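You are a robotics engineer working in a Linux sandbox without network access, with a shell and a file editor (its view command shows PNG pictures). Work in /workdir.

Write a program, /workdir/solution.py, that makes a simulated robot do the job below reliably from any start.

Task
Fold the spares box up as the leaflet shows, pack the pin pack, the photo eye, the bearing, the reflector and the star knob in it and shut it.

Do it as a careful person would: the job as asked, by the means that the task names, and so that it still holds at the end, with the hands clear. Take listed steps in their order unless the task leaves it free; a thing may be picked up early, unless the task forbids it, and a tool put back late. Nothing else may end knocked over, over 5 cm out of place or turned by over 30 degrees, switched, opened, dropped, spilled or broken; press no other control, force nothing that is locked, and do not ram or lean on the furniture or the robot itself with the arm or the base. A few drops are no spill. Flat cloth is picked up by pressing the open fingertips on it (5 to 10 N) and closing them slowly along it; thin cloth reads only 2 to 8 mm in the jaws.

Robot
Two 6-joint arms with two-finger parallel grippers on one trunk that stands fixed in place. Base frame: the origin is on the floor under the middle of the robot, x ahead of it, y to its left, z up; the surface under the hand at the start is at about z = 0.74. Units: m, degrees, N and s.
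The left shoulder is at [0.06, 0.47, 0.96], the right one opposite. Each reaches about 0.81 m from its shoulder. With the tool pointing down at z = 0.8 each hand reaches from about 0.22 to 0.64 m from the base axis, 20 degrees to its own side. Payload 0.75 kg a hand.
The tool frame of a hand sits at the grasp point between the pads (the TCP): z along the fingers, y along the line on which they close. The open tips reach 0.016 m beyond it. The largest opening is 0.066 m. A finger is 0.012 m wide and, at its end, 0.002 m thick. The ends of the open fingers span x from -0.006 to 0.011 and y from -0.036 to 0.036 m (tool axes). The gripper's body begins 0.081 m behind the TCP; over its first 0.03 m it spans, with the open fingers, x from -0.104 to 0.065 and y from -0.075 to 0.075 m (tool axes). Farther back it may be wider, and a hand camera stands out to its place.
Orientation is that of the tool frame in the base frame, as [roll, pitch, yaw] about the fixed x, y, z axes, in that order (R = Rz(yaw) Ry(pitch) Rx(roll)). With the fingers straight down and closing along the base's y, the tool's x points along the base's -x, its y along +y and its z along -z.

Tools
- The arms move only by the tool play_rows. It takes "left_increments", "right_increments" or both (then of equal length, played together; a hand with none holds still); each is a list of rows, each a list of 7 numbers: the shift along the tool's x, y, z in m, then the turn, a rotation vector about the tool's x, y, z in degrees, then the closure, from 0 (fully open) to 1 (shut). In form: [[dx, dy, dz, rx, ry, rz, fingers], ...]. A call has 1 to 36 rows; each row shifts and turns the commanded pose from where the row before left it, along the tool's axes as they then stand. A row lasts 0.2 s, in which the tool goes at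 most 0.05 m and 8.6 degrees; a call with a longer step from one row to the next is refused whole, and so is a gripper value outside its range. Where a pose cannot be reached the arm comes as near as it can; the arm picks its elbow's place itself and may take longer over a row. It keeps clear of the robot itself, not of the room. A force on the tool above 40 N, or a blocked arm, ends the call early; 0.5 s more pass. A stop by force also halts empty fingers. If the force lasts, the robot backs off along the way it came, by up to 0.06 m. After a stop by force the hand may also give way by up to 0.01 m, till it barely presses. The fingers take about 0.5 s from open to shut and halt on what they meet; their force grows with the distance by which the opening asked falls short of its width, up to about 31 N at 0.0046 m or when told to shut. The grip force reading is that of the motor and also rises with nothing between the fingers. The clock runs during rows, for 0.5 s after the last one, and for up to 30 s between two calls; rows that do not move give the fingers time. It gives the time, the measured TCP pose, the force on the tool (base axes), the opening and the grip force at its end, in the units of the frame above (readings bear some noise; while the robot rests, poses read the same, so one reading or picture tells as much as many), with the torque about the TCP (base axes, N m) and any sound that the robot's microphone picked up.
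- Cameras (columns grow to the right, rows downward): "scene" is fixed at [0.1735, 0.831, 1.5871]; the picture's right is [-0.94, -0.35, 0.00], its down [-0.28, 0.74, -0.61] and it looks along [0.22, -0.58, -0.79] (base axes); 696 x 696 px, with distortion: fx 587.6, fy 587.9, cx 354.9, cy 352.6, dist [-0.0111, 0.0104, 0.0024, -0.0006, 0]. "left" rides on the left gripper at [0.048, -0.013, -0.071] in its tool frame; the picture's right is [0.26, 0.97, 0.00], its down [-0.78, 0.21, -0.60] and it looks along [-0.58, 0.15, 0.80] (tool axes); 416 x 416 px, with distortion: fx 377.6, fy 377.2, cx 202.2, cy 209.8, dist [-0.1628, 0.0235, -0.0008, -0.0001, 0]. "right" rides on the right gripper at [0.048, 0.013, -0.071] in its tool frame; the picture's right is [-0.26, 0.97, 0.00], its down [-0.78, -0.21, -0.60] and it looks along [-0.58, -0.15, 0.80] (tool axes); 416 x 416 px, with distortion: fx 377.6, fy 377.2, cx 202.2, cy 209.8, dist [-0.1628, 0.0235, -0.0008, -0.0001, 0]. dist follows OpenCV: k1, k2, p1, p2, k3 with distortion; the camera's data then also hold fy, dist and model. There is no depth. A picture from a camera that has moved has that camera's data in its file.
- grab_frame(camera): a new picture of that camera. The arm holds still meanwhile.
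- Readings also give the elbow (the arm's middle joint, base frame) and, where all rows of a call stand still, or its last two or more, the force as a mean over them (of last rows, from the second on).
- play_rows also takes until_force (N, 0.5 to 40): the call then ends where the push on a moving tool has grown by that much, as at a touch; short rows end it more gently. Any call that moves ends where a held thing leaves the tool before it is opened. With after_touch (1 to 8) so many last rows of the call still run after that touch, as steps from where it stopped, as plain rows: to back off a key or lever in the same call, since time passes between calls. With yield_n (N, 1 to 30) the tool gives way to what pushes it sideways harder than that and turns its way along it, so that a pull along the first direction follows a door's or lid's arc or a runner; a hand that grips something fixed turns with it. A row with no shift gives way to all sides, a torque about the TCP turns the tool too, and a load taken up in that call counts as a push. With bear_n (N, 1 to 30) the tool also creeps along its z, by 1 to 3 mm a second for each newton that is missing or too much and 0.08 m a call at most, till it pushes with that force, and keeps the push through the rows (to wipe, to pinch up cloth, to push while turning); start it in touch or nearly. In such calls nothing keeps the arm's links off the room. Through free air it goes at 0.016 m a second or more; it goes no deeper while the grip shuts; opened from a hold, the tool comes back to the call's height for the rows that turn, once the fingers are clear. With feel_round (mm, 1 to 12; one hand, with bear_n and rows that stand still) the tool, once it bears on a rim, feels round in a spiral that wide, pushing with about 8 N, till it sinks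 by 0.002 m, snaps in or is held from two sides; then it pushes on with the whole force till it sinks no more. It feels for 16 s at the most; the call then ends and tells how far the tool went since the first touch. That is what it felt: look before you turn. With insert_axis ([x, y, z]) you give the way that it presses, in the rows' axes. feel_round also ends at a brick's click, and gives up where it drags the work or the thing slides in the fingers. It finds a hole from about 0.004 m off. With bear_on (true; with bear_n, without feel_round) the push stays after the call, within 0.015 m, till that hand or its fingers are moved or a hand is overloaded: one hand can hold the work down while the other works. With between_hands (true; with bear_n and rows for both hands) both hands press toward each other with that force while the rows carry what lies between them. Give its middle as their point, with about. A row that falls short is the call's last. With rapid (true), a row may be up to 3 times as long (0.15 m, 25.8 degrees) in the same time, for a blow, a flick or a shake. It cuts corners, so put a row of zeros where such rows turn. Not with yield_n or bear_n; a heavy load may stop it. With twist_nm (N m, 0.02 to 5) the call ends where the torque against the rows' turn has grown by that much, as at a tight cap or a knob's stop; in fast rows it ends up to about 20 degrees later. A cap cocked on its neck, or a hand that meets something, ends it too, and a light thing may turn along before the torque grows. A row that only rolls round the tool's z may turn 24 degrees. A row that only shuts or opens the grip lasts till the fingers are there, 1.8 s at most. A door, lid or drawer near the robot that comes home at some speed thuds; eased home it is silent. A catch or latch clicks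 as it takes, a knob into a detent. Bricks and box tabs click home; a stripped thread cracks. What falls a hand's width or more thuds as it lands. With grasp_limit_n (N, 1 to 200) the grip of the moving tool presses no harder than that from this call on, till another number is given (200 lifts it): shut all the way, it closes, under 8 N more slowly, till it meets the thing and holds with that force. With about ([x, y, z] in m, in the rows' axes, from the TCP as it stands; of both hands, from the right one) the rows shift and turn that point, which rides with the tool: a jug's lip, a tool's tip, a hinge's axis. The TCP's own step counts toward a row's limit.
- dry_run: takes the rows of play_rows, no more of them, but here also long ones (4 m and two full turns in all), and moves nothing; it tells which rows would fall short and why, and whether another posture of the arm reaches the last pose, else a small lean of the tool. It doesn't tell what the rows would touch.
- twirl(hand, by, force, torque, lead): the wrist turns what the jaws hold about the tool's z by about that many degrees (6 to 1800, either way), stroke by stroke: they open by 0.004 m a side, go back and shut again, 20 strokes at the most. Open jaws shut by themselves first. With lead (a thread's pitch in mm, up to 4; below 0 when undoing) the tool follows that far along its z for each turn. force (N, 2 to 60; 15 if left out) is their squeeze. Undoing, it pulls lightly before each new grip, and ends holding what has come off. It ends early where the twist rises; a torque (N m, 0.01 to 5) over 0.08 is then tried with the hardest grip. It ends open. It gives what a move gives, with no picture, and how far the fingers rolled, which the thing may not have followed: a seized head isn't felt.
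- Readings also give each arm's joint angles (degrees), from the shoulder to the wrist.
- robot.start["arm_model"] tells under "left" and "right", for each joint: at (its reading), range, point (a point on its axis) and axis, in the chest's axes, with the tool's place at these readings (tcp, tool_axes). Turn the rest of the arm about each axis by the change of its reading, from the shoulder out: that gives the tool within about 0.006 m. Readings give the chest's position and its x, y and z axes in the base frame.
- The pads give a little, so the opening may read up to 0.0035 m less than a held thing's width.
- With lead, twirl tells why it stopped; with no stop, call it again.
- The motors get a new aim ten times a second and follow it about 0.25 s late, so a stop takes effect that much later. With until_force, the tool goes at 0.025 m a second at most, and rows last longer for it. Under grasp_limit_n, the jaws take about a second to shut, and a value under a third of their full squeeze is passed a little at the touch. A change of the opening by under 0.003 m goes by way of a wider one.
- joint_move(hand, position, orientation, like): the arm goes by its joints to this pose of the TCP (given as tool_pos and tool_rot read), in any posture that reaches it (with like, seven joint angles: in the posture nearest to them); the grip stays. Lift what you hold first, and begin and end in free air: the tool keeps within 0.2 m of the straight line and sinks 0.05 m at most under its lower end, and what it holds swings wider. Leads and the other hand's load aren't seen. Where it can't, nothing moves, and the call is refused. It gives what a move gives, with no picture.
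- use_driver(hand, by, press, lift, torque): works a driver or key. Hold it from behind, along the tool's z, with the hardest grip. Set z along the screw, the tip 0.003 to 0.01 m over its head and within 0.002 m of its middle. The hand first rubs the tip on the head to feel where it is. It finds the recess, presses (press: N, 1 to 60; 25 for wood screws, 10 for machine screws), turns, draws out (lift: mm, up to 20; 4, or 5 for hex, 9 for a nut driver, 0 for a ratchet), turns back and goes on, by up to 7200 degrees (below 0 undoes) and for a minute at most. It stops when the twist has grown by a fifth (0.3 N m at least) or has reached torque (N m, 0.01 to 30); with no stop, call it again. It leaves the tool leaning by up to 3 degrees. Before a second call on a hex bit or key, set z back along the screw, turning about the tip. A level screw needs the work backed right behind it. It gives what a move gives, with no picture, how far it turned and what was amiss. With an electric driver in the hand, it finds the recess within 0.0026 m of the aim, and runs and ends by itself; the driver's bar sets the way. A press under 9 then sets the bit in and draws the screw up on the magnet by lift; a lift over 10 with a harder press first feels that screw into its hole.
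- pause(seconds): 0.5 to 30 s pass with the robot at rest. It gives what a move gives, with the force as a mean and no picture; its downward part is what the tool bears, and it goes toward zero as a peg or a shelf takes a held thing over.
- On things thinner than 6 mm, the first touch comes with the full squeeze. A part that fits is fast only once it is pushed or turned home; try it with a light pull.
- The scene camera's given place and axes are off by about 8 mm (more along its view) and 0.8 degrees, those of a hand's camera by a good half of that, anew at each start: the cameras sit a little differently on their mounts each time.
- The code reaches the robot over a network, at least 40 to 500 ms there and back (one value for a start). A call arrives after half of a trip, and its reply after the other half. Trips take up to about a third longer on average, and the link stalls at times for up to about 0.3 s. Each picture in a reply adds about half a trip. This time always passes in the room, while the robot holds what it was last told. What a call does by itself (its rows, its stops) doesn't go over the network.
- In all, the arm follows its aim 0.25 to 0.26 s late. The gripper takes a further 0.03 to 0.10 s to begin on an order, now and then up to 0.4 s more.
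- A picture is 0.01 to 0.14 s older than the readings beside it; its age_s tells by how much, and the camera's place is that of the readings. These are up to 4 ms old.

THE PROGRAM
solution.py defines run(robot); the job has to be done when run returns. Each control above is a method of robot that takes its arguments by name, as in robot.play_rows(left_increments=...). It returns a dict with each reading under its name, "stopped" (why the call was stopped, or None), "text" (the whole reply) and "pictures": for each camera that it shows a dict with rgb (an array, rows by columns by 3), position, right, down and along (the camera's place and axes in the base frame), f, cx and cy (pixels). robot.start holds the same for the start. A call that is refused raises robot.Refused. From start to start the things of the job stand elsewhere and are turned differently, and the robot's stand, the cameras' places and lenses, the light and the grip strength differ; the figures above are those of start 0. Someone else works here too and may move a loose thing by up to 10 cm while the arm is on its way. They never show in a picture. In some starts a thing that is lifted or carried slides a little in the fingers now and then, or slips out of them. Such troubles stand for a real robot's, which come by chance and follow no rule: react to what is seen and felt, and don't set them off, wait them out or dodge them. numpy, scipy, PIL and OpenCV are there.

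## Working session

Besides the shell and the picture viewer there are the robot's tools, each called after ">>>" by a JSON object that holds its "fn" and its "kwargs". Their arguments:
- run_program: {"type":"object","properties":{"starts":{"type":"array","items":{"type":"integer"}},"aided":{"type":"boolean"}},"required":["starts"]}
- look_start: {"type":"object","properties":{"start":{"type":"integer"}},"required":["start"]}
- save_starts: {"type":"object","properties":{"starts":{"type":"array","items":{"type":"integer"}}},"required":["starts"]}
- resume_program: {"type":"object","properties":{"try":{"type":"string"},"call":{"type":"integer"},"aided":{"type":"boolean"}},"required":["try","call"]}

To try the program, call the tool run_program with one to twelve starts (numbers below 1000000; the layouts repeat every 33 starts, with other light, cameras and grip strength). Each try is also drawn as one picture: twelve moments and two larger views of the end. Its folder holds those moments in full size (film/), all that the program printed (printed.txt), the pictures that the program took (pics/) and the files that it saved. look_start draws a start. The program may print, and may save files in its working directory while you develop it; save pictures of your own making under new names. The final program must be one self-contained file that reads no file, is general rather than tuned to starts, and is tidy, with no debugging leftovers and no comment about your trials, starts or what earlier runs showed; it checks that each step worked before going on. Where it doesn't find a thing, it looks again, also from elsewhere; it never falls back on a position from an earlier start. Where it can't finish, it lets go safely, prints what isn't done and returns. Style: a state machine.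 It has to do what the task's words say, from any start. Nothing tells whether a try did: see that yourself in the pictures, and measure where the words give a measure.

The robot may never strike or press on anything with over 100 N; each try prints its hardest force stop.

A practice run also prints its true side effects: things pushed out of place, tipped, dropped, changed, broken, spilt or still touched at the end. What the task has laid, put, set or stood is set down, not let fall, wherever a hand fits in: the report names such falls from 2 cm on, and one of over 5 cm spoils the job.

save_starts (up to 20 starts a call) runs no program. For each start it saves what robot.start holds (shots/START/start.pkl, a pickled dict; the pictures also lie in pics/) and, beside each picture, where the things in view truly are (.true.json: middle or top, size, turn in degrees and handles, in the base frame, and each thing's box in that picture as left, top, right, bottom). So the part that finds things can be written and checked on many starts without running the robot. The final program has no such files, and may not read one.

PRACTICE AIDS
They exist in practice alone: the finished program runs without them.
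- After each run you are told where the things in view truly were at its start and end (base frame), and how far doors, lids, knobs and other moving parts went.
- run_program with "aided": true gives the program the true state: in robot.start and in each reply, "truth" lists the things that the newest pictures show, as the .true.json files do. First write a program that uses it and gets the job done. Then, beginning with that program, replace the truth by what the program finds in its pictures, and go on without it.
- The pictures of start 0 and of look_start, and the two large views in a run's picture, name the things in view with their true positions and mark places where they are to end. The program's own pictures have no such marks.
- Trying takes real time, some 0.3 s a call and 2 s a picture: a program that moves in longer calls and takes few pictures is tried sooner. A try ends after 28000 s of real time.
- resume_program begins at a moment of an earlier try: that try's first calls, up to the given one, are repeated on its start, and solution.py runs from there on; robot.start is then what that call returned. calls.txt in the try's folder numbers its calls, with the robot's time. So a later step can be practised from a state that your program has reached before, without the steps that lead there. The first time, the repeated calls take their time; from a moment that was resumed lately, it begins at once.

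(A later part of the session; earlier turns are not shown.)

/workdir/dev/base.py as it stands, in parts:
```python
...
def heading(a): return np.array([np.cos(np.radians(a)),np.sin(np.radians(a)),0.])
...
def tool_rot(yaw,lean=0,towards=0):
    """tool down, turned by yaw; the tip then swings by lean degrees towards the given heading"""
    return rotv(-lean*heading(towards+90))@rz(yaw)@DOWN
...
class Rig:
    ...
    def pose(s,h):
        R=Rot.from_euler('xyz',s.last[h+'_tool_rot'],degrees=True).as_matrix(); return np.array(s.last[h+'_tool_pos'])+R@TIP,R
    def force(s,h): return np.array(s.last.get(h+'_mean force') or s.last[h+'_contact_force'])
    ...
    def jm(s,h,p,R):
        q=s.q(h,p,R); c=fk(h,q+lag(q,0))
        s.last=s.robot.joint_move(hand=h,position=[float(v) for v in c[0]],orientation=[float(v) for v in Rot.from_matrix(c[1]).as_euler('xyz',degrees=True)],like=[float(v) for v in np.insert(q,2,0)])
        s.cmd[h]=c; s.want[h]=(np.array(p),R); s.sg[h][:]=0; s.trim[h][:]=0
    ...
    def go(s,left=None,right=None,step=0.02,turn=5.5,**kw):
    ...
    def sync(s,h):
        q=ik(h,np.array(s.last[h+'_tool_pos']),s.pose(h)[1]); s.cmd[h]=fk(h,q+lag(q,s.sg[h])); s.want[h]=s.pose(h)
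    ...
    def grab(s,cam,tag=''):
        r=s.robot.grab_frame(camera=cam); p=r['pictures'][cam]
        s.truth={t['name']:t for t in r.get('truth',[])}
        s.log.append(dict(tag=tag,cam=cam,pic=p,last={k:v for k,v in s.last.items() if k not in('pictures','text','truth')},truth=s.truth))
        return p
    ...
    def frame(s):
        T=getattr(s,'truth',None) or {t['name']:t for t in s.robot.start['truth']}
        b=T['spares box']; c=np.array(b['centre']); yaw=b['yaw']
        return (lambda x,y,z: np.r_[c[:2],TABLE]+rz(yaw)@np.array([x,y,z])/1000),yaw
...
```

```bash
cd /workdir; ls; ls dev tmp runs; cat dev/base.py; cat dev/e6.py
```

```text
__pycache__
dev
mk
pics
runs
shots
solution.py
start0
tmp
dev:
base.py
e1.py
e2.py
e3.py
e4.py
e5.py
e6.py
kin.py

runs:
002_start1
004_start12
005_start12
006_start23
007_start19
007_start23
007_start24
008_start23
009_start23
010_start23
011_start23
012_start23
013_start23
014_start23
015_start23
016_start24

tmp:
a.png
geo.py
id.py
id2.py
id3.py
id4.py
mont.py
rect.py
sheet0.png
sheet18.png
sheet27.png
sheet9.png
survey.py
t2.py
templ.npy
templ.py
import numpy as np, cv2, pickle
from scipy.spatial.transform import Rotation as Rot
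np.set_printoptions(precision=1,suppress=True,linewidth=200)
TABLE=0.74
def rotv(v): return Rot.from_rotvec(np.asarray(v,float),degrees=True).as_matrix()
def logr(R): return Rot.from_matrix(R).as_rotvec(degrees=True)
def unit(v): v=np.asarray(v,float); return v/np.linalg.norm(v)
def heading(a): return np.array([np.cos(np.radians(a)),np.sin(np.radians(a)),0.])
DOWN=np.diag([-1.,1,-1])
def tool_rot(yaw,lean=0,towards=0):
    """tool down, turned by yaw; the tip then swings by lean degrees towards the given heading"""
    return rotv(-lean*heading(towards+90))@rz(yaw)@DOWN
SOFT=np.array([0.73,0.22,0.25,1.05,0.7,4.])
TIP=np.array([0,0,0.016])
def lag(q,sg):
    s1,f=np.sin(np.radians(q[1]+BEND)),np.sin(np.radians(q[1]+q[2]))
    hi=np.array([0.3,-0.3-0.3*s1,0.05,0.25,0.2,0.3]); lo=np.array([-0.28,-0.39-1.25*s1-0.79*f,-0.85,-0.05,-0.05,-0.25])
    return (hi+lo)/2+sg*(hi-lo)/2
class Rig:
    """poses are those of the fingertip point (TIP)"""
    def __init__(s,robot):
        s.robot=robot; s.last=robot.start; s.log=[]
        s.push={h:np.zeros(3) for h in SIDE};s.cmd={};s.want={};s.sg={};s.trim={};s.grip={}
        for h in SIDE:
            q=joints(s.last,h); s.sg[h]=np.zeros(6); s.trim[h]=np.zeros(6); s.cmd[h]=fk(h,q+lag(q,0)); s.want[h]=s.pose(h)
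            s.grip[h]=float(np.clip(1-s.last[h+'_opening']/0.066,0,1))
    def pose(s,h):
        R=Rot.from_euler('xyz',s.last[h+'_tool_rot'],degrees=True).as_matrix(); return np.array(s.last[h+'_tool_pos'])+R@TIP,R
    def force(s,h): return np.array(s.last.get(h+'_mean force') or s.last[h+'_contact_force'])
    def q(s,h,p,R):
        q=ik(h,p-R@TIP,R)
        if q is None: raise ValueError(f'out of reach {h} {p*1000}')
        return q
    def jm(s,h,p,R):
        q=s.q(h,p,R); c=fk(h,q+lag(q,0))
        s.last=s.robot.joint_move(hand=h,position=[float(v) for v in c[0]],orientation=[float(v) for v in Rot.from_matrix(c[1]).as_euler('xyz',degrees=True)],like=[float(v) for v in np.insert(q,2,0)])
        s.cmd[h]=c; s.want[h]=(np.array(p),R); s.sg[h][:]=0; s.trim[h][:]=0
    def rows(s,h,pts,step,turn):
        p,R=s.want[h]; g=s.grip[h]; F=s.push[h]; out=[]
        for w in pts:
            w=tuple(w)+(None,)*3
            p1=p if w[0] is None else np.array(w[0],float); R1=R if w[1] is None else w[1]; g1=g if w[2] is None else w[2]; F1=F if w[3] is None else np.zeros(3)+w[3]
            v=logr(R.T@R1); n=int(max(1,np.ceil(np.linalg.norm(p1-p)/step-1e-6),np.ceil(np.linalg.norm(v)/turn-1e-6),np.ceil(np.linalg.norm(F1-F)/4)))
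            for i in range(1,n+1): out.append((p+(p1-p)*i/n,R@rotv(v*i/n),g+(g1-g)*i/n,F+(F1-F)*i/n))
            p,R,g,F=p1,R1,g1,F1
        return out
    def aim(s,h,p,R,F):
        q=s.q(h,p,R)
        return q+SOFT*(jac(h,q)[:3].T@F) if np.any(F) else q
    def go(s,left=None,right=None,step=0.02,turn=5.5,**kw):
        tr={h:s.rows(h,w,step,turn) for h,w in (('left',left),('right',right)) if w is not None}
        n=max(len(t) for t in tr.values())
        for t in tr.values(): t+=[t[-1]]*(n-len(t))
        for k in range(0,n,36):
            a={}
            for h,t in tr.items():
                p,R=s.cmd[h]; rows=[]; q0=s.aim(h,*s.want[h],s.push[h])
                for pw,Rw,g,F in t[k:k+36]:
                    q=s.aim(h,pw,Rw,F); s.sg[h]=np.clip(s.sg[h]+(q-q0)/0.08,-1,1); q0=q
                    p1,R1=fk(h,q+lag(q,s.sg[h])+s.trim[h])
                    rows.append([float(x) for x in (*(R.T@(p1-p)),*logr(R.T@R1),np.clip(g,0,1))]); p,R=p1,R1
                a[h+'_increments']=rows; s.cmd[h]=(p,R); s.grip[h]=g; s.want[h]=(pw,Rw); s.push[h]=F
            s.last=s.robot.play_rows(**a,**kw)
            for l in s.last['text'].split('\n'):
                if not l.startswith(('time:','left_','right_','chest','stops so')) and 'joints allow' not in l: print('  MSG',l[:260])
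            if s.last['stopped']:
                for h in tr:
                    p,R=s.pose(h); s.cmd[h]=(p-R@TIP,R); s.want[h]=(p,R); s.push[h]=np.zeros(3)
                break
        return s.last
    def sync(s,h):
        q=ik(h,np.array(s.last[h+'_tool_pos']),s.pose(h)[1]); s.cmd[h]=fk(h,q+lag(q,s.sg[h])); s.want[h]=s.pose(h)
    def say(s,tag,hs=('left','right')):
        for h in hs:
            p,R=s.pose(h)
            print(f"{tag} t={s.last['time']} {h[0]} p={p*1000} err={(p-s.want[h][0])*1000} rerr={logr(R@s.want[h][1].T)} F={s.force(h)} o={s.last[h+'_opening']} q={joints(s.last,h).round().astype(int)}")
    def grab(s,cam,tag=''):
        r=s.robot.grab_frame(camera=cam); p=r['pictures'][cam]
        s.truth={t['name']:t for t in r.get('truth',[])}
        s.log.append(dict(tag=tag,cam=cam,pic=p,last={k:v for k,v in s.last.items() if k not in('pictures','text','truth')},truth=s.truth))
        return p
    def tell(s,tag='',cam='scene'):
        s.grab(cam,tag); b=s.truth.get('spares box',{})
        print('  ',tag,'BOX',b.get('centre'),b.get('yaw'),b.get('tilt'),{n[11:]:t['now'] for n,t in s.truth.items() if abs(t.get('now',0))>0.5})
    def frame(s):
        T=getattr(s,'truth',None) or {t['name']:t for t in s.robot.start['truth']}
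        b=T['spares box']; c=np.array(b['centre']); yaw=b['yaw']
        return (lambda x,y,z: np.r_[c[:2],TABLE]+rz(yaw)@np.array([x,y,z])/1000),yaw
    def save(s): pickle.dump(s.log,open('log.pkl','wb'))
def run(robot):
    g=Rig(robot)
    try: main(g)
    finally: g.save()
def main(g):
    B,yaw=g.frame(); Z=np.array([0,0,1.]); u=heading(yaw)
    ang=lambda: g.truth.get('spares box right side',{}).get('now',-9)
    R=lambda phi: tool_rot(yaw-90,phi,yaw)
    G=lambda w: 1-w/66
    def st(tag,cam='left'):
        g.grab(cam,tag); b=g.truth['spares box']; print(f"{tag}: o{g.last['left_opening']*1000:.1f} f{g.last['left_finger_force']} Fz{g.force('left')[2]:.0f} a{ang()} tilt{b['tilt']} {b['centre']}")
    w=64; pB=B(134.5,0,0)
    g.jm('left',B(102,0,80),R(-7))
    viaB=lambda p,phi,w,F: (p-R(phi)[:,1]*w/2000,R(phi),G(w),F)
    viaA=lambda p,phi,w,F,sq=0: (p+R(phi)[:,1]*w/2000,R(phi),G(w-sq),F)
    g.go(left=[viaB(pB+0.015*Z,-7,w,0)]); g.sync('left')
    g.go(left=[viaB(pB-0.003*Z,-7,w,0)],step=0.005); pB=g.pose('left')[0]+R(-7)[:,1]*w/2000
    g.go(left=[viaB(pB,-7,w,-12*Z),viaB(pB-0.005*u,-7,w,-12*Z)]); st('B down'); pB=pB-0.005*u
    for phi in range(-6,5):
        w-=1; g.go(left=[viaB(pB,phi,w,-12*Z),(None,)])
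        if phi%2==0: st(f'phi{phi}')
    w=g.last['left_opening']*1000; pA=g.pose('left')[0]-R(4)[:,1]*w/2000
    for phi in (8,15,25,35,45):
        g.go(left=[viaA(pA,phi,w,-12*Z,2+phi/15)],turn=2.5); st(f'phi{phi}')
    st('s','scene')
    g.go(left=[viaA(pA,45,66,-12*Z)]); st('released')
    g.go(left=[viaA(pA+0.05*Z,45,66,0)]); st('released','scene')
```

```bash
cd /workdir; cat dev/kin.py; cat tmp/mont.py; ls runs/016_start24 runs/016_start24/pics; cat runs/016_start24/printed.txt | head -80
```

```text
L1,L2,L3,BEND=0.3059,0.300,0.1997,11.31
SIDE={'left':-1,'right':1}
SH={'left':np.array([0.06,0.47,0.96]),'right':np.array([0.06,-0.47,0.96])}
def ry(a):
    c,s=np.cos(np.radians(a)),np.sin(np.radians(a)); return np.array([[c,0,s],[0,1,0],[-s,0,c]])
def rz(a):
    c,s=np.cos(np.radians(a)),np.sin(np.radians(a)); return np.array([[c,-s,0],[s,c,0],[0,0,1]])
def fk(h,q):
    s=SIDE[h]; A=rz(s*q[0]); F=A@ry(q[1]+q[2]); R=F@rz(s*q[3])@ry(q[4])@rz(s*q[5])
    return SH[h]+L1*(A@ry(q[1]+BEND))[:,2]+L2*F[:,2]+L3*R[:,2],R
def ik(h,p,R):
    s=SIDE[h]; w=p-L3*R[:,2]-SH[h]; az=np.degrees(np.arctan2(w[1],w[0])); d=np.linalg.norm(w)
    if d>L1+L2-1e-4: return None
    up=np.degrees(np.arccos(w[2]/d)); a=up-np.degrees(np.arccos((L1*L1+d*d-L2*L2)/(2*L1*d))); b=up+np.degrees(np.arccos((L2*L2+d*d-L1*L1)/(2*L2*d)))
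    M=(rz(az)@ry(b)).T@R
    return np.array([s*az,a-BEND,b-a+BEND,s*np.degrees(np.arctan2(M[1,2],M[0,2])),np.degrees(np.arccos(np.clip(M[2,2],-1,1))),s*np.degrees(np.arctan2(M[2,1],-M[2,0]))])
def joints(r,h): return np.delete(np.array(r[h+'_joint angles']),2)
def jac(h,q):
    p,R=fk(h,q); J=np.zeros((6,6))
    for j in range(6):
        p1,R1=fk(h,q+np.eye(6)[j]*0.01); J[:3,j]=(p1-p)/np.radians(0.01); J[3:,j]=logr(R1@R.T)/0.01
    return J
import pickle,sys,numpy as np
from PIL import Image, ImageDraw
def mont(ims,labels,cols=4,size=416,out='/workdir/tmp/a.png'):
    rows=(len(ims)+cols-1)//cols
    o=Image.new('RGB',(size*min(cols,len(ims)),size*rows))
    for i,(a,l) in enumerate(zip(ims,labels)):
        a=Image.fromarray(a).resize((size,size),Image.LANCZOS); ImageDraw.Draw(a).text((4,4),l,fill=(255,255,0),font_size=15); o.paste(a,(size*(i%cols),size*(i//cols)))
    o.save(out)
if __name__=='__main__':
    L=pickle.load(open(sys.argv[1]+'/log.pkl','rb')); cams=sys.argv[2].split(','); cols=int(sys.argv[3]) if len(sys.argv)>3 else 4
    size=int(sys.argv[4]) if len(sys.argv)>4 else 400
    S=[(i,e) for i,e in enumerate(L) if e['cam'] in cams or str(i) in cams]
    if len(sys.argv)>5:
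        x,y,w=map(int,sys.argv[5].split(','))
        cut=lambda e: e['pic']['rgb'][y:y+w,x:x+w] if e['cam']=='scene' else e['pic']['rgb']
    else: cut=lambda e: e['pic']['rgb']
    mont([cut(e) for i,e in S],[f"{i} {e['cam'][0]} {e['tag']}" for i,e in S],cols,size)
runs/016_start24:
calls.txt
film
film.png
log.pkl
pics
printed.txt
solution.py

runs/016_start24/pics:
000_left.json
000_left.png
000_right.json
000_right.png
000_scene.json
000_scene.png
006_left.json
006_left.png
008_left.json
008_left.png
011_left.json
011_left.png
015_left.json
015_left.png
018_left.json
018_left.png
022_left.json
022_left.png
025_left.json
025_left.png
027_left.json
027_left.png
029_left.json
029_left.png
032_left.json
032_left.png
034_left.json
034_left.png
036_left.json
036_left.png
037_scene.json
037_scene.png
039_left.json
039_left.png
041_scene.json
041_scene.png
B down: o66.0 f0.0 Fz3 a0.0 tilt0 [0.425, 0.226, 0.741]
phi-6: o63.2 f1.1 Fz3 a0.0 tilt0 [0.425, 0.226, 0.741]
phi-4: o63.2 f0.7 Fz4 a0.0 tilt0 [0.425, 0.226, 0.741]
phi-2: o59.3 f0.1 Fz5 a-0.0 tilt0 [0.423, 0.226, 0.742]
phi0: o56.4 f0.0 Fz7 a-0.0 tilt0 [0.42, 0.227, 0.741]
phi2: o56.1 f3.4 Fz10 a0.3 tilt0 [0.421, 0.227, 0.741]
phi4: o53.4 f1.1 Fz13 a0.1 tilt0 [0.422, 0.227, 0.741]
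phi8: o50.3 f0.0 Fz6 a0.1 tilt0 [0.423, 0.227, 0.741]
phi15: o50.3 f0.0 Fz8 a0.1 tilt0 [0.423, 0.227, 0.741]
phi25: o50.2 f0.1 Fz9 a0.1 tilt0 [0.423, 0.227, 0.741]
phi35: o49.1 f0.0 Fz10 a0.1 tilt0 [0.425, 0.228, 0.741]
phi45: o47.3 f0.2 Fz15 a0.1 tilt0 [0.428, 0.23, 0.741]
s: o47.3 f0.2 Fz15 a0.1 tilt0 [0.428, 0.23, 0.741]
released: o65.1 f0.1 Fz8 a0.1 tilt0 [0.428, 0.23, 0.741]
released: o66.0 f0.1 Fz-5 a0.1 tilt0 [0.427, 0.232, 0.741]
```

```bash
cd /workdir; python tmp/mont.py runs/016_start24 left,scene 5 320
```

```text
(no output)
```

View /workdir/tmp/a.png

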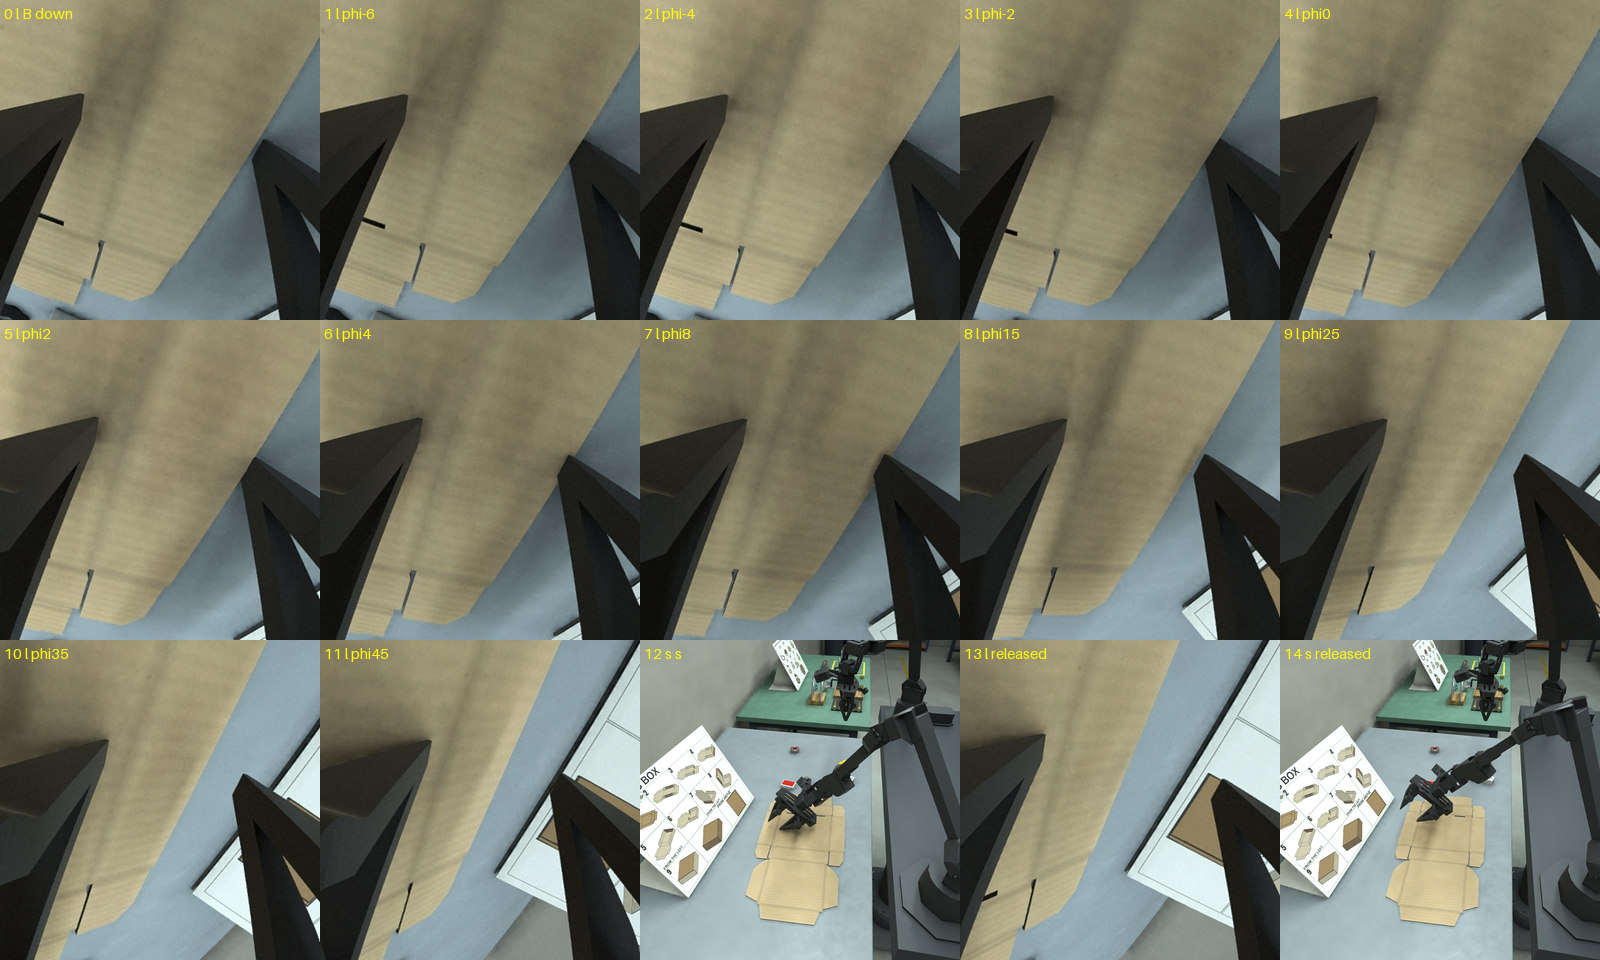

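View /workdir/start0/pics/000_scene.png

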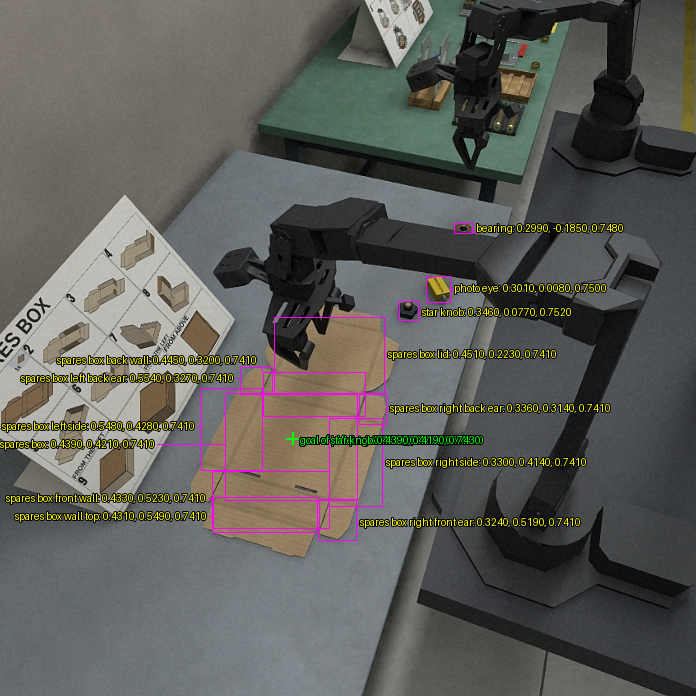

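```bash
cd /workdir; cat > dev/e7.py <<'E'
def main(g):
    B,yaw=g.frame(); Z=np.array([0,0,1.]); u=heading(yaw)
    ang=lambda: g.truth.get('spares box right side',{}).get('now',-9)
    R=lambda phi: tool_rot(yaw-90,phi,yaw)
    def st(tag,cam='left'):
        g.grab(cam,tag); b=g.truth['spares box']; print(f"{tag}: o{g.last['left_opening']*1000:.1f} f{g.last['left_finger_force']} F{g.force('left').round()} T{g.last['left_wrist_torque']} a{ang()} tilt{b['tilt']} {b['centre']}")
    w=66; p=B(101,0,0); p0=0.5
    g.jm('left',B(101,0,80),R(p0))
    viaA=lambda p,phi,w,F,gr: (p+R(phi)[:,1]*w/2000,R(phi),gr,F)
    g.go(left=[(p+0.015*Z,R(p0),0)]); g.sync('left')
    g.go(left=[(p-0.003*Z,R(p0),0)],step=0.005); p=g.pose('left')[0]
    g.go(left=[(p,R(p0),0,-18*Z)]); st('down')
    g.go(left=[(None,None,1),(None,),(None,),(None,)],grasp_limit_n=10); st('shut')
    w=g.last['left_opening']*1000; pA=g.pose('left')[0]-R(p0)[:,1]*w/2000; pA[2]=p[2]
    for phi in (2,4,6,9,12,16,20,25,30,35,40,45):
        w=g.last['left_opening']*1000
        if w<30: break
        g.go(left=[viaA(pA,phi,w,-18*Z,1)],turn=1); st(f'phi{phi}')
    st('s','scene')
    g.go(left=[(None,None,0)]); st('released')
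    g.go(left=[(g.want['left'][0]+0.05*Z,None,0,0)]); st('released','scene')
E
./mk base.py kin.py e7.py
```

```text
(no output)
```

>>> {"fn": "run_program", "kwargs": {"starts": [24], "aided": true}}

```text
start 24: the program ran to its end; ended at 26 s after 26 calls; force stops 0; side effects: none; picture: runs/017_start24/film.png
truly, at the start (base frame, m): spares box middle [0.425, 0.226, 0.741], turned 3.0 degrees; pin pack middle [0.324, -0.062, 0.751], turned 164.0 degrees; spares box inside top [0.425, 0.228, 0.743], turned 3.0 degrees; photo eye middle [0.321, -0.162, 0.75], turned -130.0 degrees; bearing middle [0.546, -0.243, 0.748], turned 52.0 degrees; reflector middle [0.521, 0.012, 0.748], turned 169.0 degrees; star knob middle [0.459, -0.023, 0.752], turned 1.0 degrees; spares box left side middle [0.316, 0.221, 0.741], turned to 0.0 degrees (shut 90.0, open 0.0); spares box left front ear middle [0.32, 0.117, 0.741], turned to -0.0 degrees (shut 90.0, open 0.0); spares box front wall middle [0.429, 0.124, 0.741], turned to -0.0 degrees (shut 90.0, open 0.0); spares box wall top middle [0.43, 0.099, 0.741], turned to -0.0 degrees (shut 90.0, open 0.0); spares box left back ear middle [0.311, 0.322, 0.741], turned to 0.0 degrees (shut 90.0, open 0.0); spares box back wall middle [0.42, 0.328, 0.741], turned to -0.0 degrees (shut 90.0, open 0.0); spares box inner wall middle [0.432, 0.073, 0.741], turned to 0.0 degrees (shut 90.0, open 0.0); spares box right side middle [0.534, 0.231, 0.741], turned to 0.0 degrees (shut 90.0, open 0.0); spares box right front ear middle [0.538, 0.127, 0.741], turned to -0.0 degrees (shut 90.0, open 0.0)
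truly, at the end (base frame, m): spares box middle [0.411, 0.233, 0.741], turned 3.0 degrees; pin pack middle [0.324, -0.062, 0.751], turned 164.0 degrees; spares box inside top [0.411, 0.235, 0.743], turned 3.0 degrees; photo eye middle [0.321, -0.162, 0.75], turned -130.0 degrees; bearing middle [0.546, -0.243, 0.748], turned 52.0 degrees; reflector middle [0.521, 0.012, 0.748], turned 169.0 degrees; star knob middle [0.459, -0.023, 0.752], turned 1.0 degrees; spares box right side middle [0.52, 0.238, 0.742], turned to 1.7 degrees (shut 90.0, open 0.0); spares box right back ear middle [0.515, 0.339, 0.742], turned to 0.1 degrees (shut 90.0, open 0.0); spares box right front ear middle [0.525, 0.134, 0.742], turned to 0.0 degrees (shut 90.0, open 0.0); spares box back wall middle [0.407, 0.335, 0.742], turned to 0.0 degrees (shut 90.0, open 0.0); spares box front wall middle [0.416, 0.131, 0.742], turned to 0.4 degrees (shut 90.0, open 0.0); spares box wall top middle [0.417, 0.106, 0.742], turned to -0.0 degrees (shut 90.0, open 0.0); spares box inner wall middle [0.418, 0.08, 0.742], turned to -0.0 degrees (shut 90.0, open 0.0); spares box right lid wing middle [0.501, 0.439, 0.742], turned to 0.0 degrees (shut 90.0, open 0.0); spares box left side middle [0.302, 0.228, 0.742], turned to 0.1 degrees (shut 90.0, open 0.0)
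truly, parts that move: spares box left side turns from 90 (shut) to 0 (open) degrees: 0 at the start, 0 to 0.1 on the way, 0.1 at the end; spares box left front ear turns from 90 (shut) to 0 (open) degrees: -0 at the start, -0 to -0 on the way, -0 at the end; spares box front wall turns from 90 (shut) to 0 (open) degrees: -0 at the start, -0 to 0.5 on the way, 0.4 at the end; spares box wall top turns from 90 (shut) to 0 (open) degrees: -0 at the start, -0 to -0 on the way, -0 at the end; spares box left back ear turns from 90 (shut) to 0 (open) degrees: 0 at the start, 0 to 0 on the way, 0 at the end; spares box back wall turns from 90 (shut) to 0 (open) degrees: -0 at the start, -0 to 0.1 on the way, 0 at the end; spares box inner wall turns from 90 (shut) to 0 (open) degrees: 0 at the start, 0 to 0 on the way, -0 at the end; spares box right side turns from 90 (shut) to 0 (open) degrees: 0 at the start, 0 to 15.8 on the way, 1.7 at the end
down: o65.6 f0.0 F[ 2. -2. 20.] T[0.07, 0.02, 0.12] a0.1 tilt0 [0.425, 0.226, 0.741]
shut: o63.4 f8.8 F[-2.  0. 20.] T[0.02, -0.13, 0.11] a-0.0 tilt0 [0.426, 0.226, 0.741]
phi2: o63.2 f7.7 F[12. -6. 10.] T[-0.04, 0.58, -0.06] a2.0 tilt0 [0.425, 0.226, 0.741]
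phi4: o63.2 f7.9 F[11. -6. 10.] T[-0.03, 0.64, -0.1] a4.9 tilt0 [0.425, 0.226, 0.741]
phi6: o63.1 f9.5 F[10. -4. 11.] T[-0.02, 0.69, -0.24] a7.6 tilt0 [0.425, 0.226, 0.741]
phi9: o62.7 f8.7 F[10. -4. 12.] T[0.03, 0.75, -0.22] a11.9 tilt0 [0.425, 0.226, 0.741]
phi12: o62.4 f9.2 F[ 9. -4. 14.] T[0.03, 0.83, -0.15] a15.8 tilt0 [0.425, 0.226, 0.741]
phi16: o37.7 f0.0 F[-5.  0. 16.] T[-0.02, 0.44, 0.04] a1.6 tilt0 [0.429, 0.227, 0.741]
phi20: o15.3 f0.1 F[ 3. -3. 13.] T[0.07, 0.24, 0.06] a1.6 tilt0 [0.433, 0.227, 0.741]
s: o15.3 f0.1 F[ 3. -3. 13.] T[0.07, 0.24, 0.06] a1.6 tilt0 [0.434, 0.228, 0.741]
released: o64.6 f0.0 F[ 4. -1. 16.] T[-0.03, 0.4, 0.01] a1.7 tilt0 [0.419, 0.23, 0.741]
released: o66.0 f0.1 F[-0.  1. -6.] T[0.0, -0.04, 0.01] a1.7 tilt0 [0.411, 0.233, 0.741]
```

```bash
cd /workdir; python tmp/mont.py runs/017_start24 1,3,5,6,7,8 3 500
```

```text
(no output)
```

View /workdir/tmp/a.png

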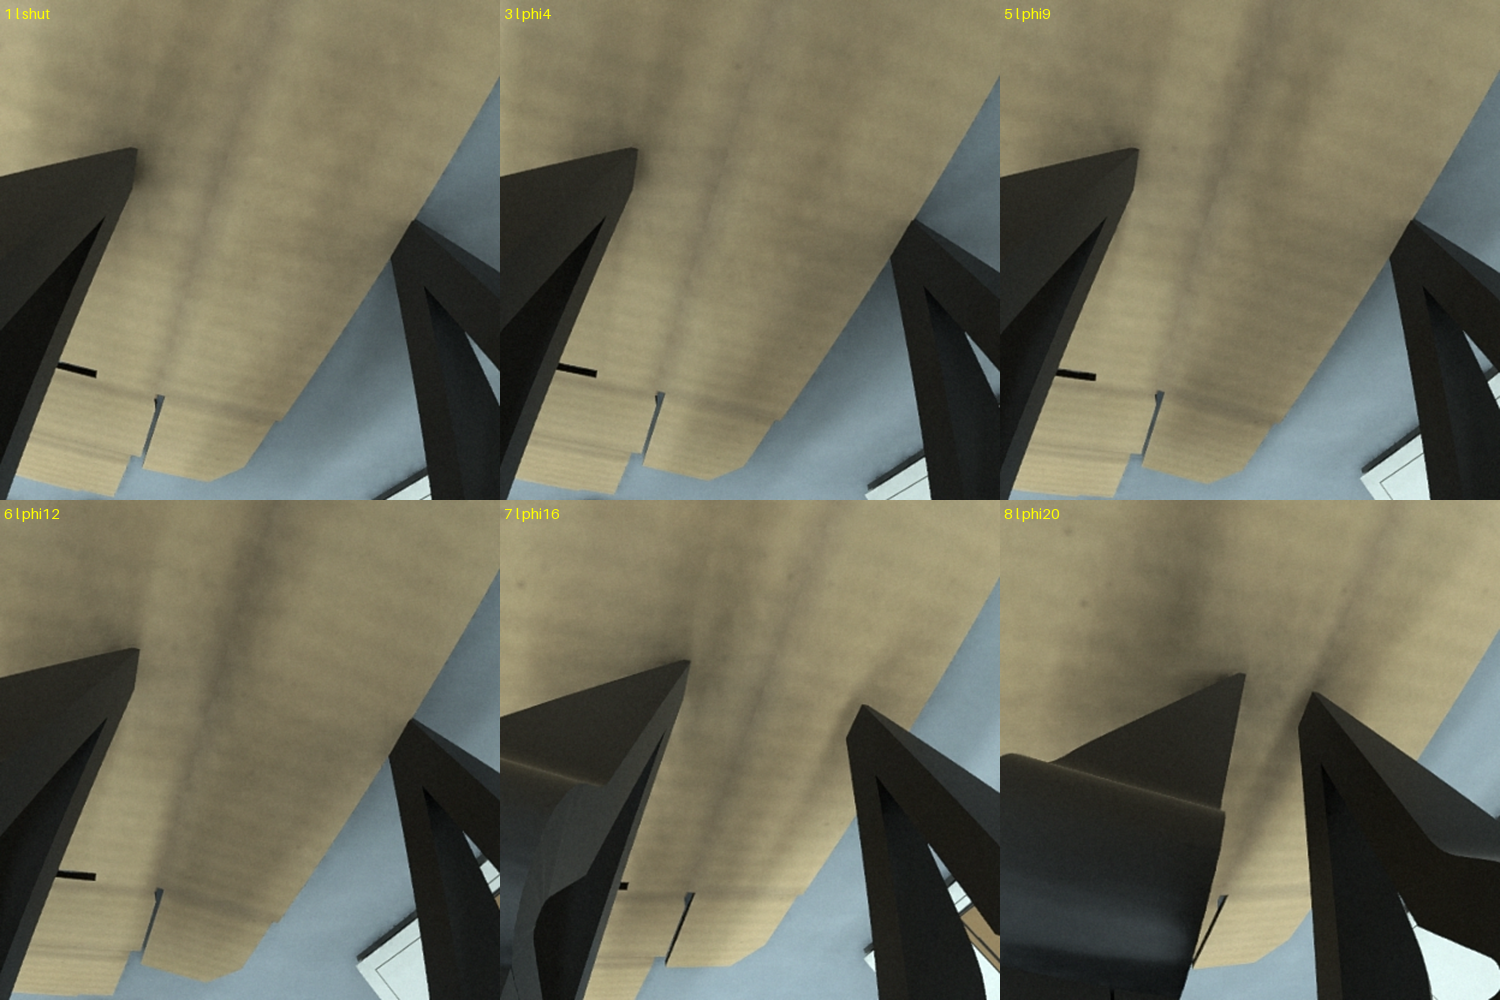

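```bash
cd /workdir; cat > dev/e7.py <<'E'
def main(g):
    Z=np.array([0,0,1.])
    def couple(name,x,y,d,p0,N,down,phis):
        B,yaw=g.frame()
        ang=lambda: g.truth.get('spares box '+name,{}).get('now',-9)
        R=lambda phi: tool_rot(yaw+d-90,phi,yaw+d)
        def st(tag,cam='left'):
            g.grab(cam,tag); b=g.truth['spares box']; print(f"{tag}: o{g.last['left_opening']*1000:.1f} f{g.last['left_finger_force']} F{g.force('left').round()} T{g.last['left_wrist_torque']} a{ang()} tilt{b['tilt']} {b['centre']}")
        w=66; p=B(x,y,0)
        g.jm('left',B(x,y,80),R(p0))
        viaA=lambda p,phi,w,F,gr: (p+R(phi)[:,1]*w/2000,R(phi),gr,F)
        g.go(left=[(p+0.015*Z,R(p0),0)]); g.sync('left')
        g.go(left=[(p-0.003*Z,R(p0),0)],step=0.005); p=g.pose('left')[0]
        g.go(left=[(p,R(p0),0,-down*Z)]); st('down')
        g.go(left=[(None,None,1),(None,),(None,),(None,)],grasp_limit_n=N); st('shut')
        w=g.last['left_opening']*1000; pA=g.pose('left')[0]-R(p0)[:,1]*w/2000; pA[2]=p[2]
        for phi in phis:
            w=g.last['left_opening']*1000
            if g.last['left_finger_force']<2: break
            g.go(left=[viaA(pA,phi,w,-down*Z,1)],turn=1.5); st(f'phi{phi}')
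        g.go(left=[(None,None,None,0)]);g.go(left=[(None,None,0)]); st('released')
        g.go(left=[(g.want['left'][0]+0.08*Z,None,0,0)]); st('released','scene')
    couple('right side',101,0,0,0.5,17,22,(6,12,16,20,25,30,35,40))
    couple('right back ear',104,99,90,0.5,10,18,(6,12,20,30,40))
E
./mk base.py kin.py e7.py
```

```text
(no output)
```

>>> {"fn": "run_program", "kwargs": {"starts": [24], "aided": true}}

```text
start 24: the program ran to its end; ended at 40 s after 30 calls; force stops 0; side effects: none; picture: runs/018_start24/film.png
truly, at the start (base frame, m): spares box middle [0.425, 0.226, 0.741], turned 3.0 degrees; pin pack middle [0.324, -0.062, 0.751], turned 164.0 degrees; spares box inside top [0.425, 0.228, 0.743], turned 3.0 degrees; photo eye middle [0.321, -0.162, 0.75], turned -130.0 degrees; bearing middle [0.546, -0.243, 0.748], turned 52.0 degrees; reflector middle [0.521, 0.012, 0.748], turned 169.0 degrees; star knob middle [0.459, -0.023, 0.752], turned 1.0 degrees; spares box left side middle [0.316, 0.221, 0.741], turned to 0.0 degrees (shut 90.0, open 0.0); spares box left front ear middle [0.32, 0.117, 0.741], turned to -0.0 degrees (shut 90.0, open 0.0); spares box front wall middle [0.429, 0.124, 0.741], turned to -0.0 degrees (shut 90.0, open 0.0); spares box wall top middle [0.43, 0.099, 0.741], turned to -0.0 degrees (shut 90.0, open 0.0); spares box left back ear middle [0.311, 0.322, 0.741], turned to 0.0 degrees (shut 90.0, open 0.0); spares box back wall middle [0.42, 0.328, 0.741], turned to -0.0 degrees (shut 90.0, open 0.0); spares box inner wall middle [0.432, 0.073, 0.741], turned to 0.0 degrees (shut 90.0, open 0.0); spares box right side middle [0.534, 0.231, 0.741], turned to 0.0 degrees (shut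 90.0, open 0.0); spares box right front ear middle [0.538, 0.127, 0.741], turned to -0.0 degrees (shut 90.0, open 0.0)
truly, at the end (base frame, m): spares box middle [0.435, 0.231, 0.741], turned 5.0 degrees; pin pack middle [0.324, -0.062, 0.751], turned 164.0 degrees; spares box inside top [0.434, 0.232, 0.743], turned 5.0 degrees; photo eye middle [0.321, -0.162, 0.75], turned -130.0 degrees; bearing middle [0.546, -0.243, 0.748], turned 52.0 degrees; reflector middle [0.521, 0.012, 0.748], turned 169.0 degrees; star knob middle [0.459, -0.023, 0.752], turned 1.0 degrees; spares box right back ear middle [0.535, 0.34, 0.742], turned to 0.1 degrees (shut 90.0, open 0.0); spares box right lid wing middle [0.517, 0.439, 0.742], turned to 0.0 degrees (shut 90.0, open 0.0); spares box back wall middle [0.426, 0.332, 0.742], turned to 0.0 degrees (shut 90.0, open 0.0); spares box right side middle [0.543, 0.239, 0.742], turned to 0.3 degrees (shut 90.0, open 0.0); spares box lid middle [0.419, 0.428, 0.742], turned to -0.0 degrees (shut 90.0, open 0.0); leaflet middle [0.748, 0.3, 0.873], turned -97.0 degrees; spares box right front ear middle [0.552, 0.135, 0.742], turned to 0.0 degrees (shut 90.0, open 0.0); spares box left back ear middle [0.318, 0.323, 0.742], turned to 0.0 degrees (shut 90.0, open 0.0); spares box lid flap middle [0.411, 0.52, 0.741], turned to 0.0 degrees (shut 90.0, open 0.0)
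truly, parts that move: spares box left side turns from 90 (shut) to 0 (open) degrees: 0 at the start, 0 to 0 on the way, 0 at the end; spares box left front ear turns from 90 (shut) to 0 (open) degrees: -0 at the start, -0 to -0 on the way, -0 at the end; spares box front wall turns from 90 (shut) to 0 (open) degrees: -0 at the start, -0 to 0.1 on the way, 0.1 at the end; spares box wall top turns from 90 (shut) to 0 (open) degrees: -0 at the start, -0 to -0 on the way, -0 at the end; spares box left back ear turns from 90 (shut) to 0 (open) degrees: 0 at the start, 0 to 0 on the way, 0 at the end; spares box back wall turns from 90 (shut) to 0 (open) degrees: -0 at the start, -0.1 to 0.1 on the way, 0 at the end; spares box inner wall turns from 90 (shut) to 0 (open) degrees: 0 at the start, 0 to 0 on the way, -0 at the end; spares box right side turns from 90 (shut) to 0 (open) degrees: 0 at the start, 0 to 7.6 on the way, 0.3 at the end
down: o65.6 f0.2 F[ 4. -4. 24.] T[0.28, -0.38, 0.3] a0.0 tilt0 [0.425, 0.226, 0.741]
shut: o61.5 f15.5 F[-0. -0. 23.] T[-0.06, 0.15, 0.1] a0.1 tilt0 [0.426, 0.226, 0.741]
phi6: o61.2 f16.2 F[11. -5. 14.] T[0.01, 0.7, -0.01] a7.6 tilt0 [0.425, 0.226, 0.741]
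phi12: o52.5 f0.0 F[ 9. -4. 15.] T[0.1, 0.35, 0.03] a1.1 tilt0 [0.422, 0.226, 0.741]
released: o66.0 f0.0 F[-1. -0. -3.] T[-0.02, 0.1, -0.03] a1.1 tilt0 [0.431, 0.226, 0.741]
released: o66.0 f0.0 F[-1.  0. -5.] T[0.04, -0.09, 0.02] a1.1 tilt0 [0.431, 0.226, 0.741]
down: o65.6 f0.1 F[ 0. -2. 20.] T[0.59, 0.19, 0.13] a0.1 tilt0 [0.435, 0.225, 0.742]
shut: o42.7 f8.3 F[-2.  2. 23.] T[0.13, 0.06, -0.15] a0.0 tilt0 [0.435, 0.225, 0.742]
phi6: o28.6 f0.8 F[-3. -0. 17.] T[-0.4, 0.07, 0.09] a0.0 tilt0 [0.435, 0.227, 0.741]
released: o66.0 f0.0 F[ 6. -2. -4.] T[0.11, 0.03, -0.09] a0.1 tilt0 [0.435, 0.231, 0.741]
released: o66.0 f0.0 F[ 0.  0. -5.] T[0.01, -0.11, 0.04] a0.1 tilt0 [0.435, 0.231, 0.741]
```

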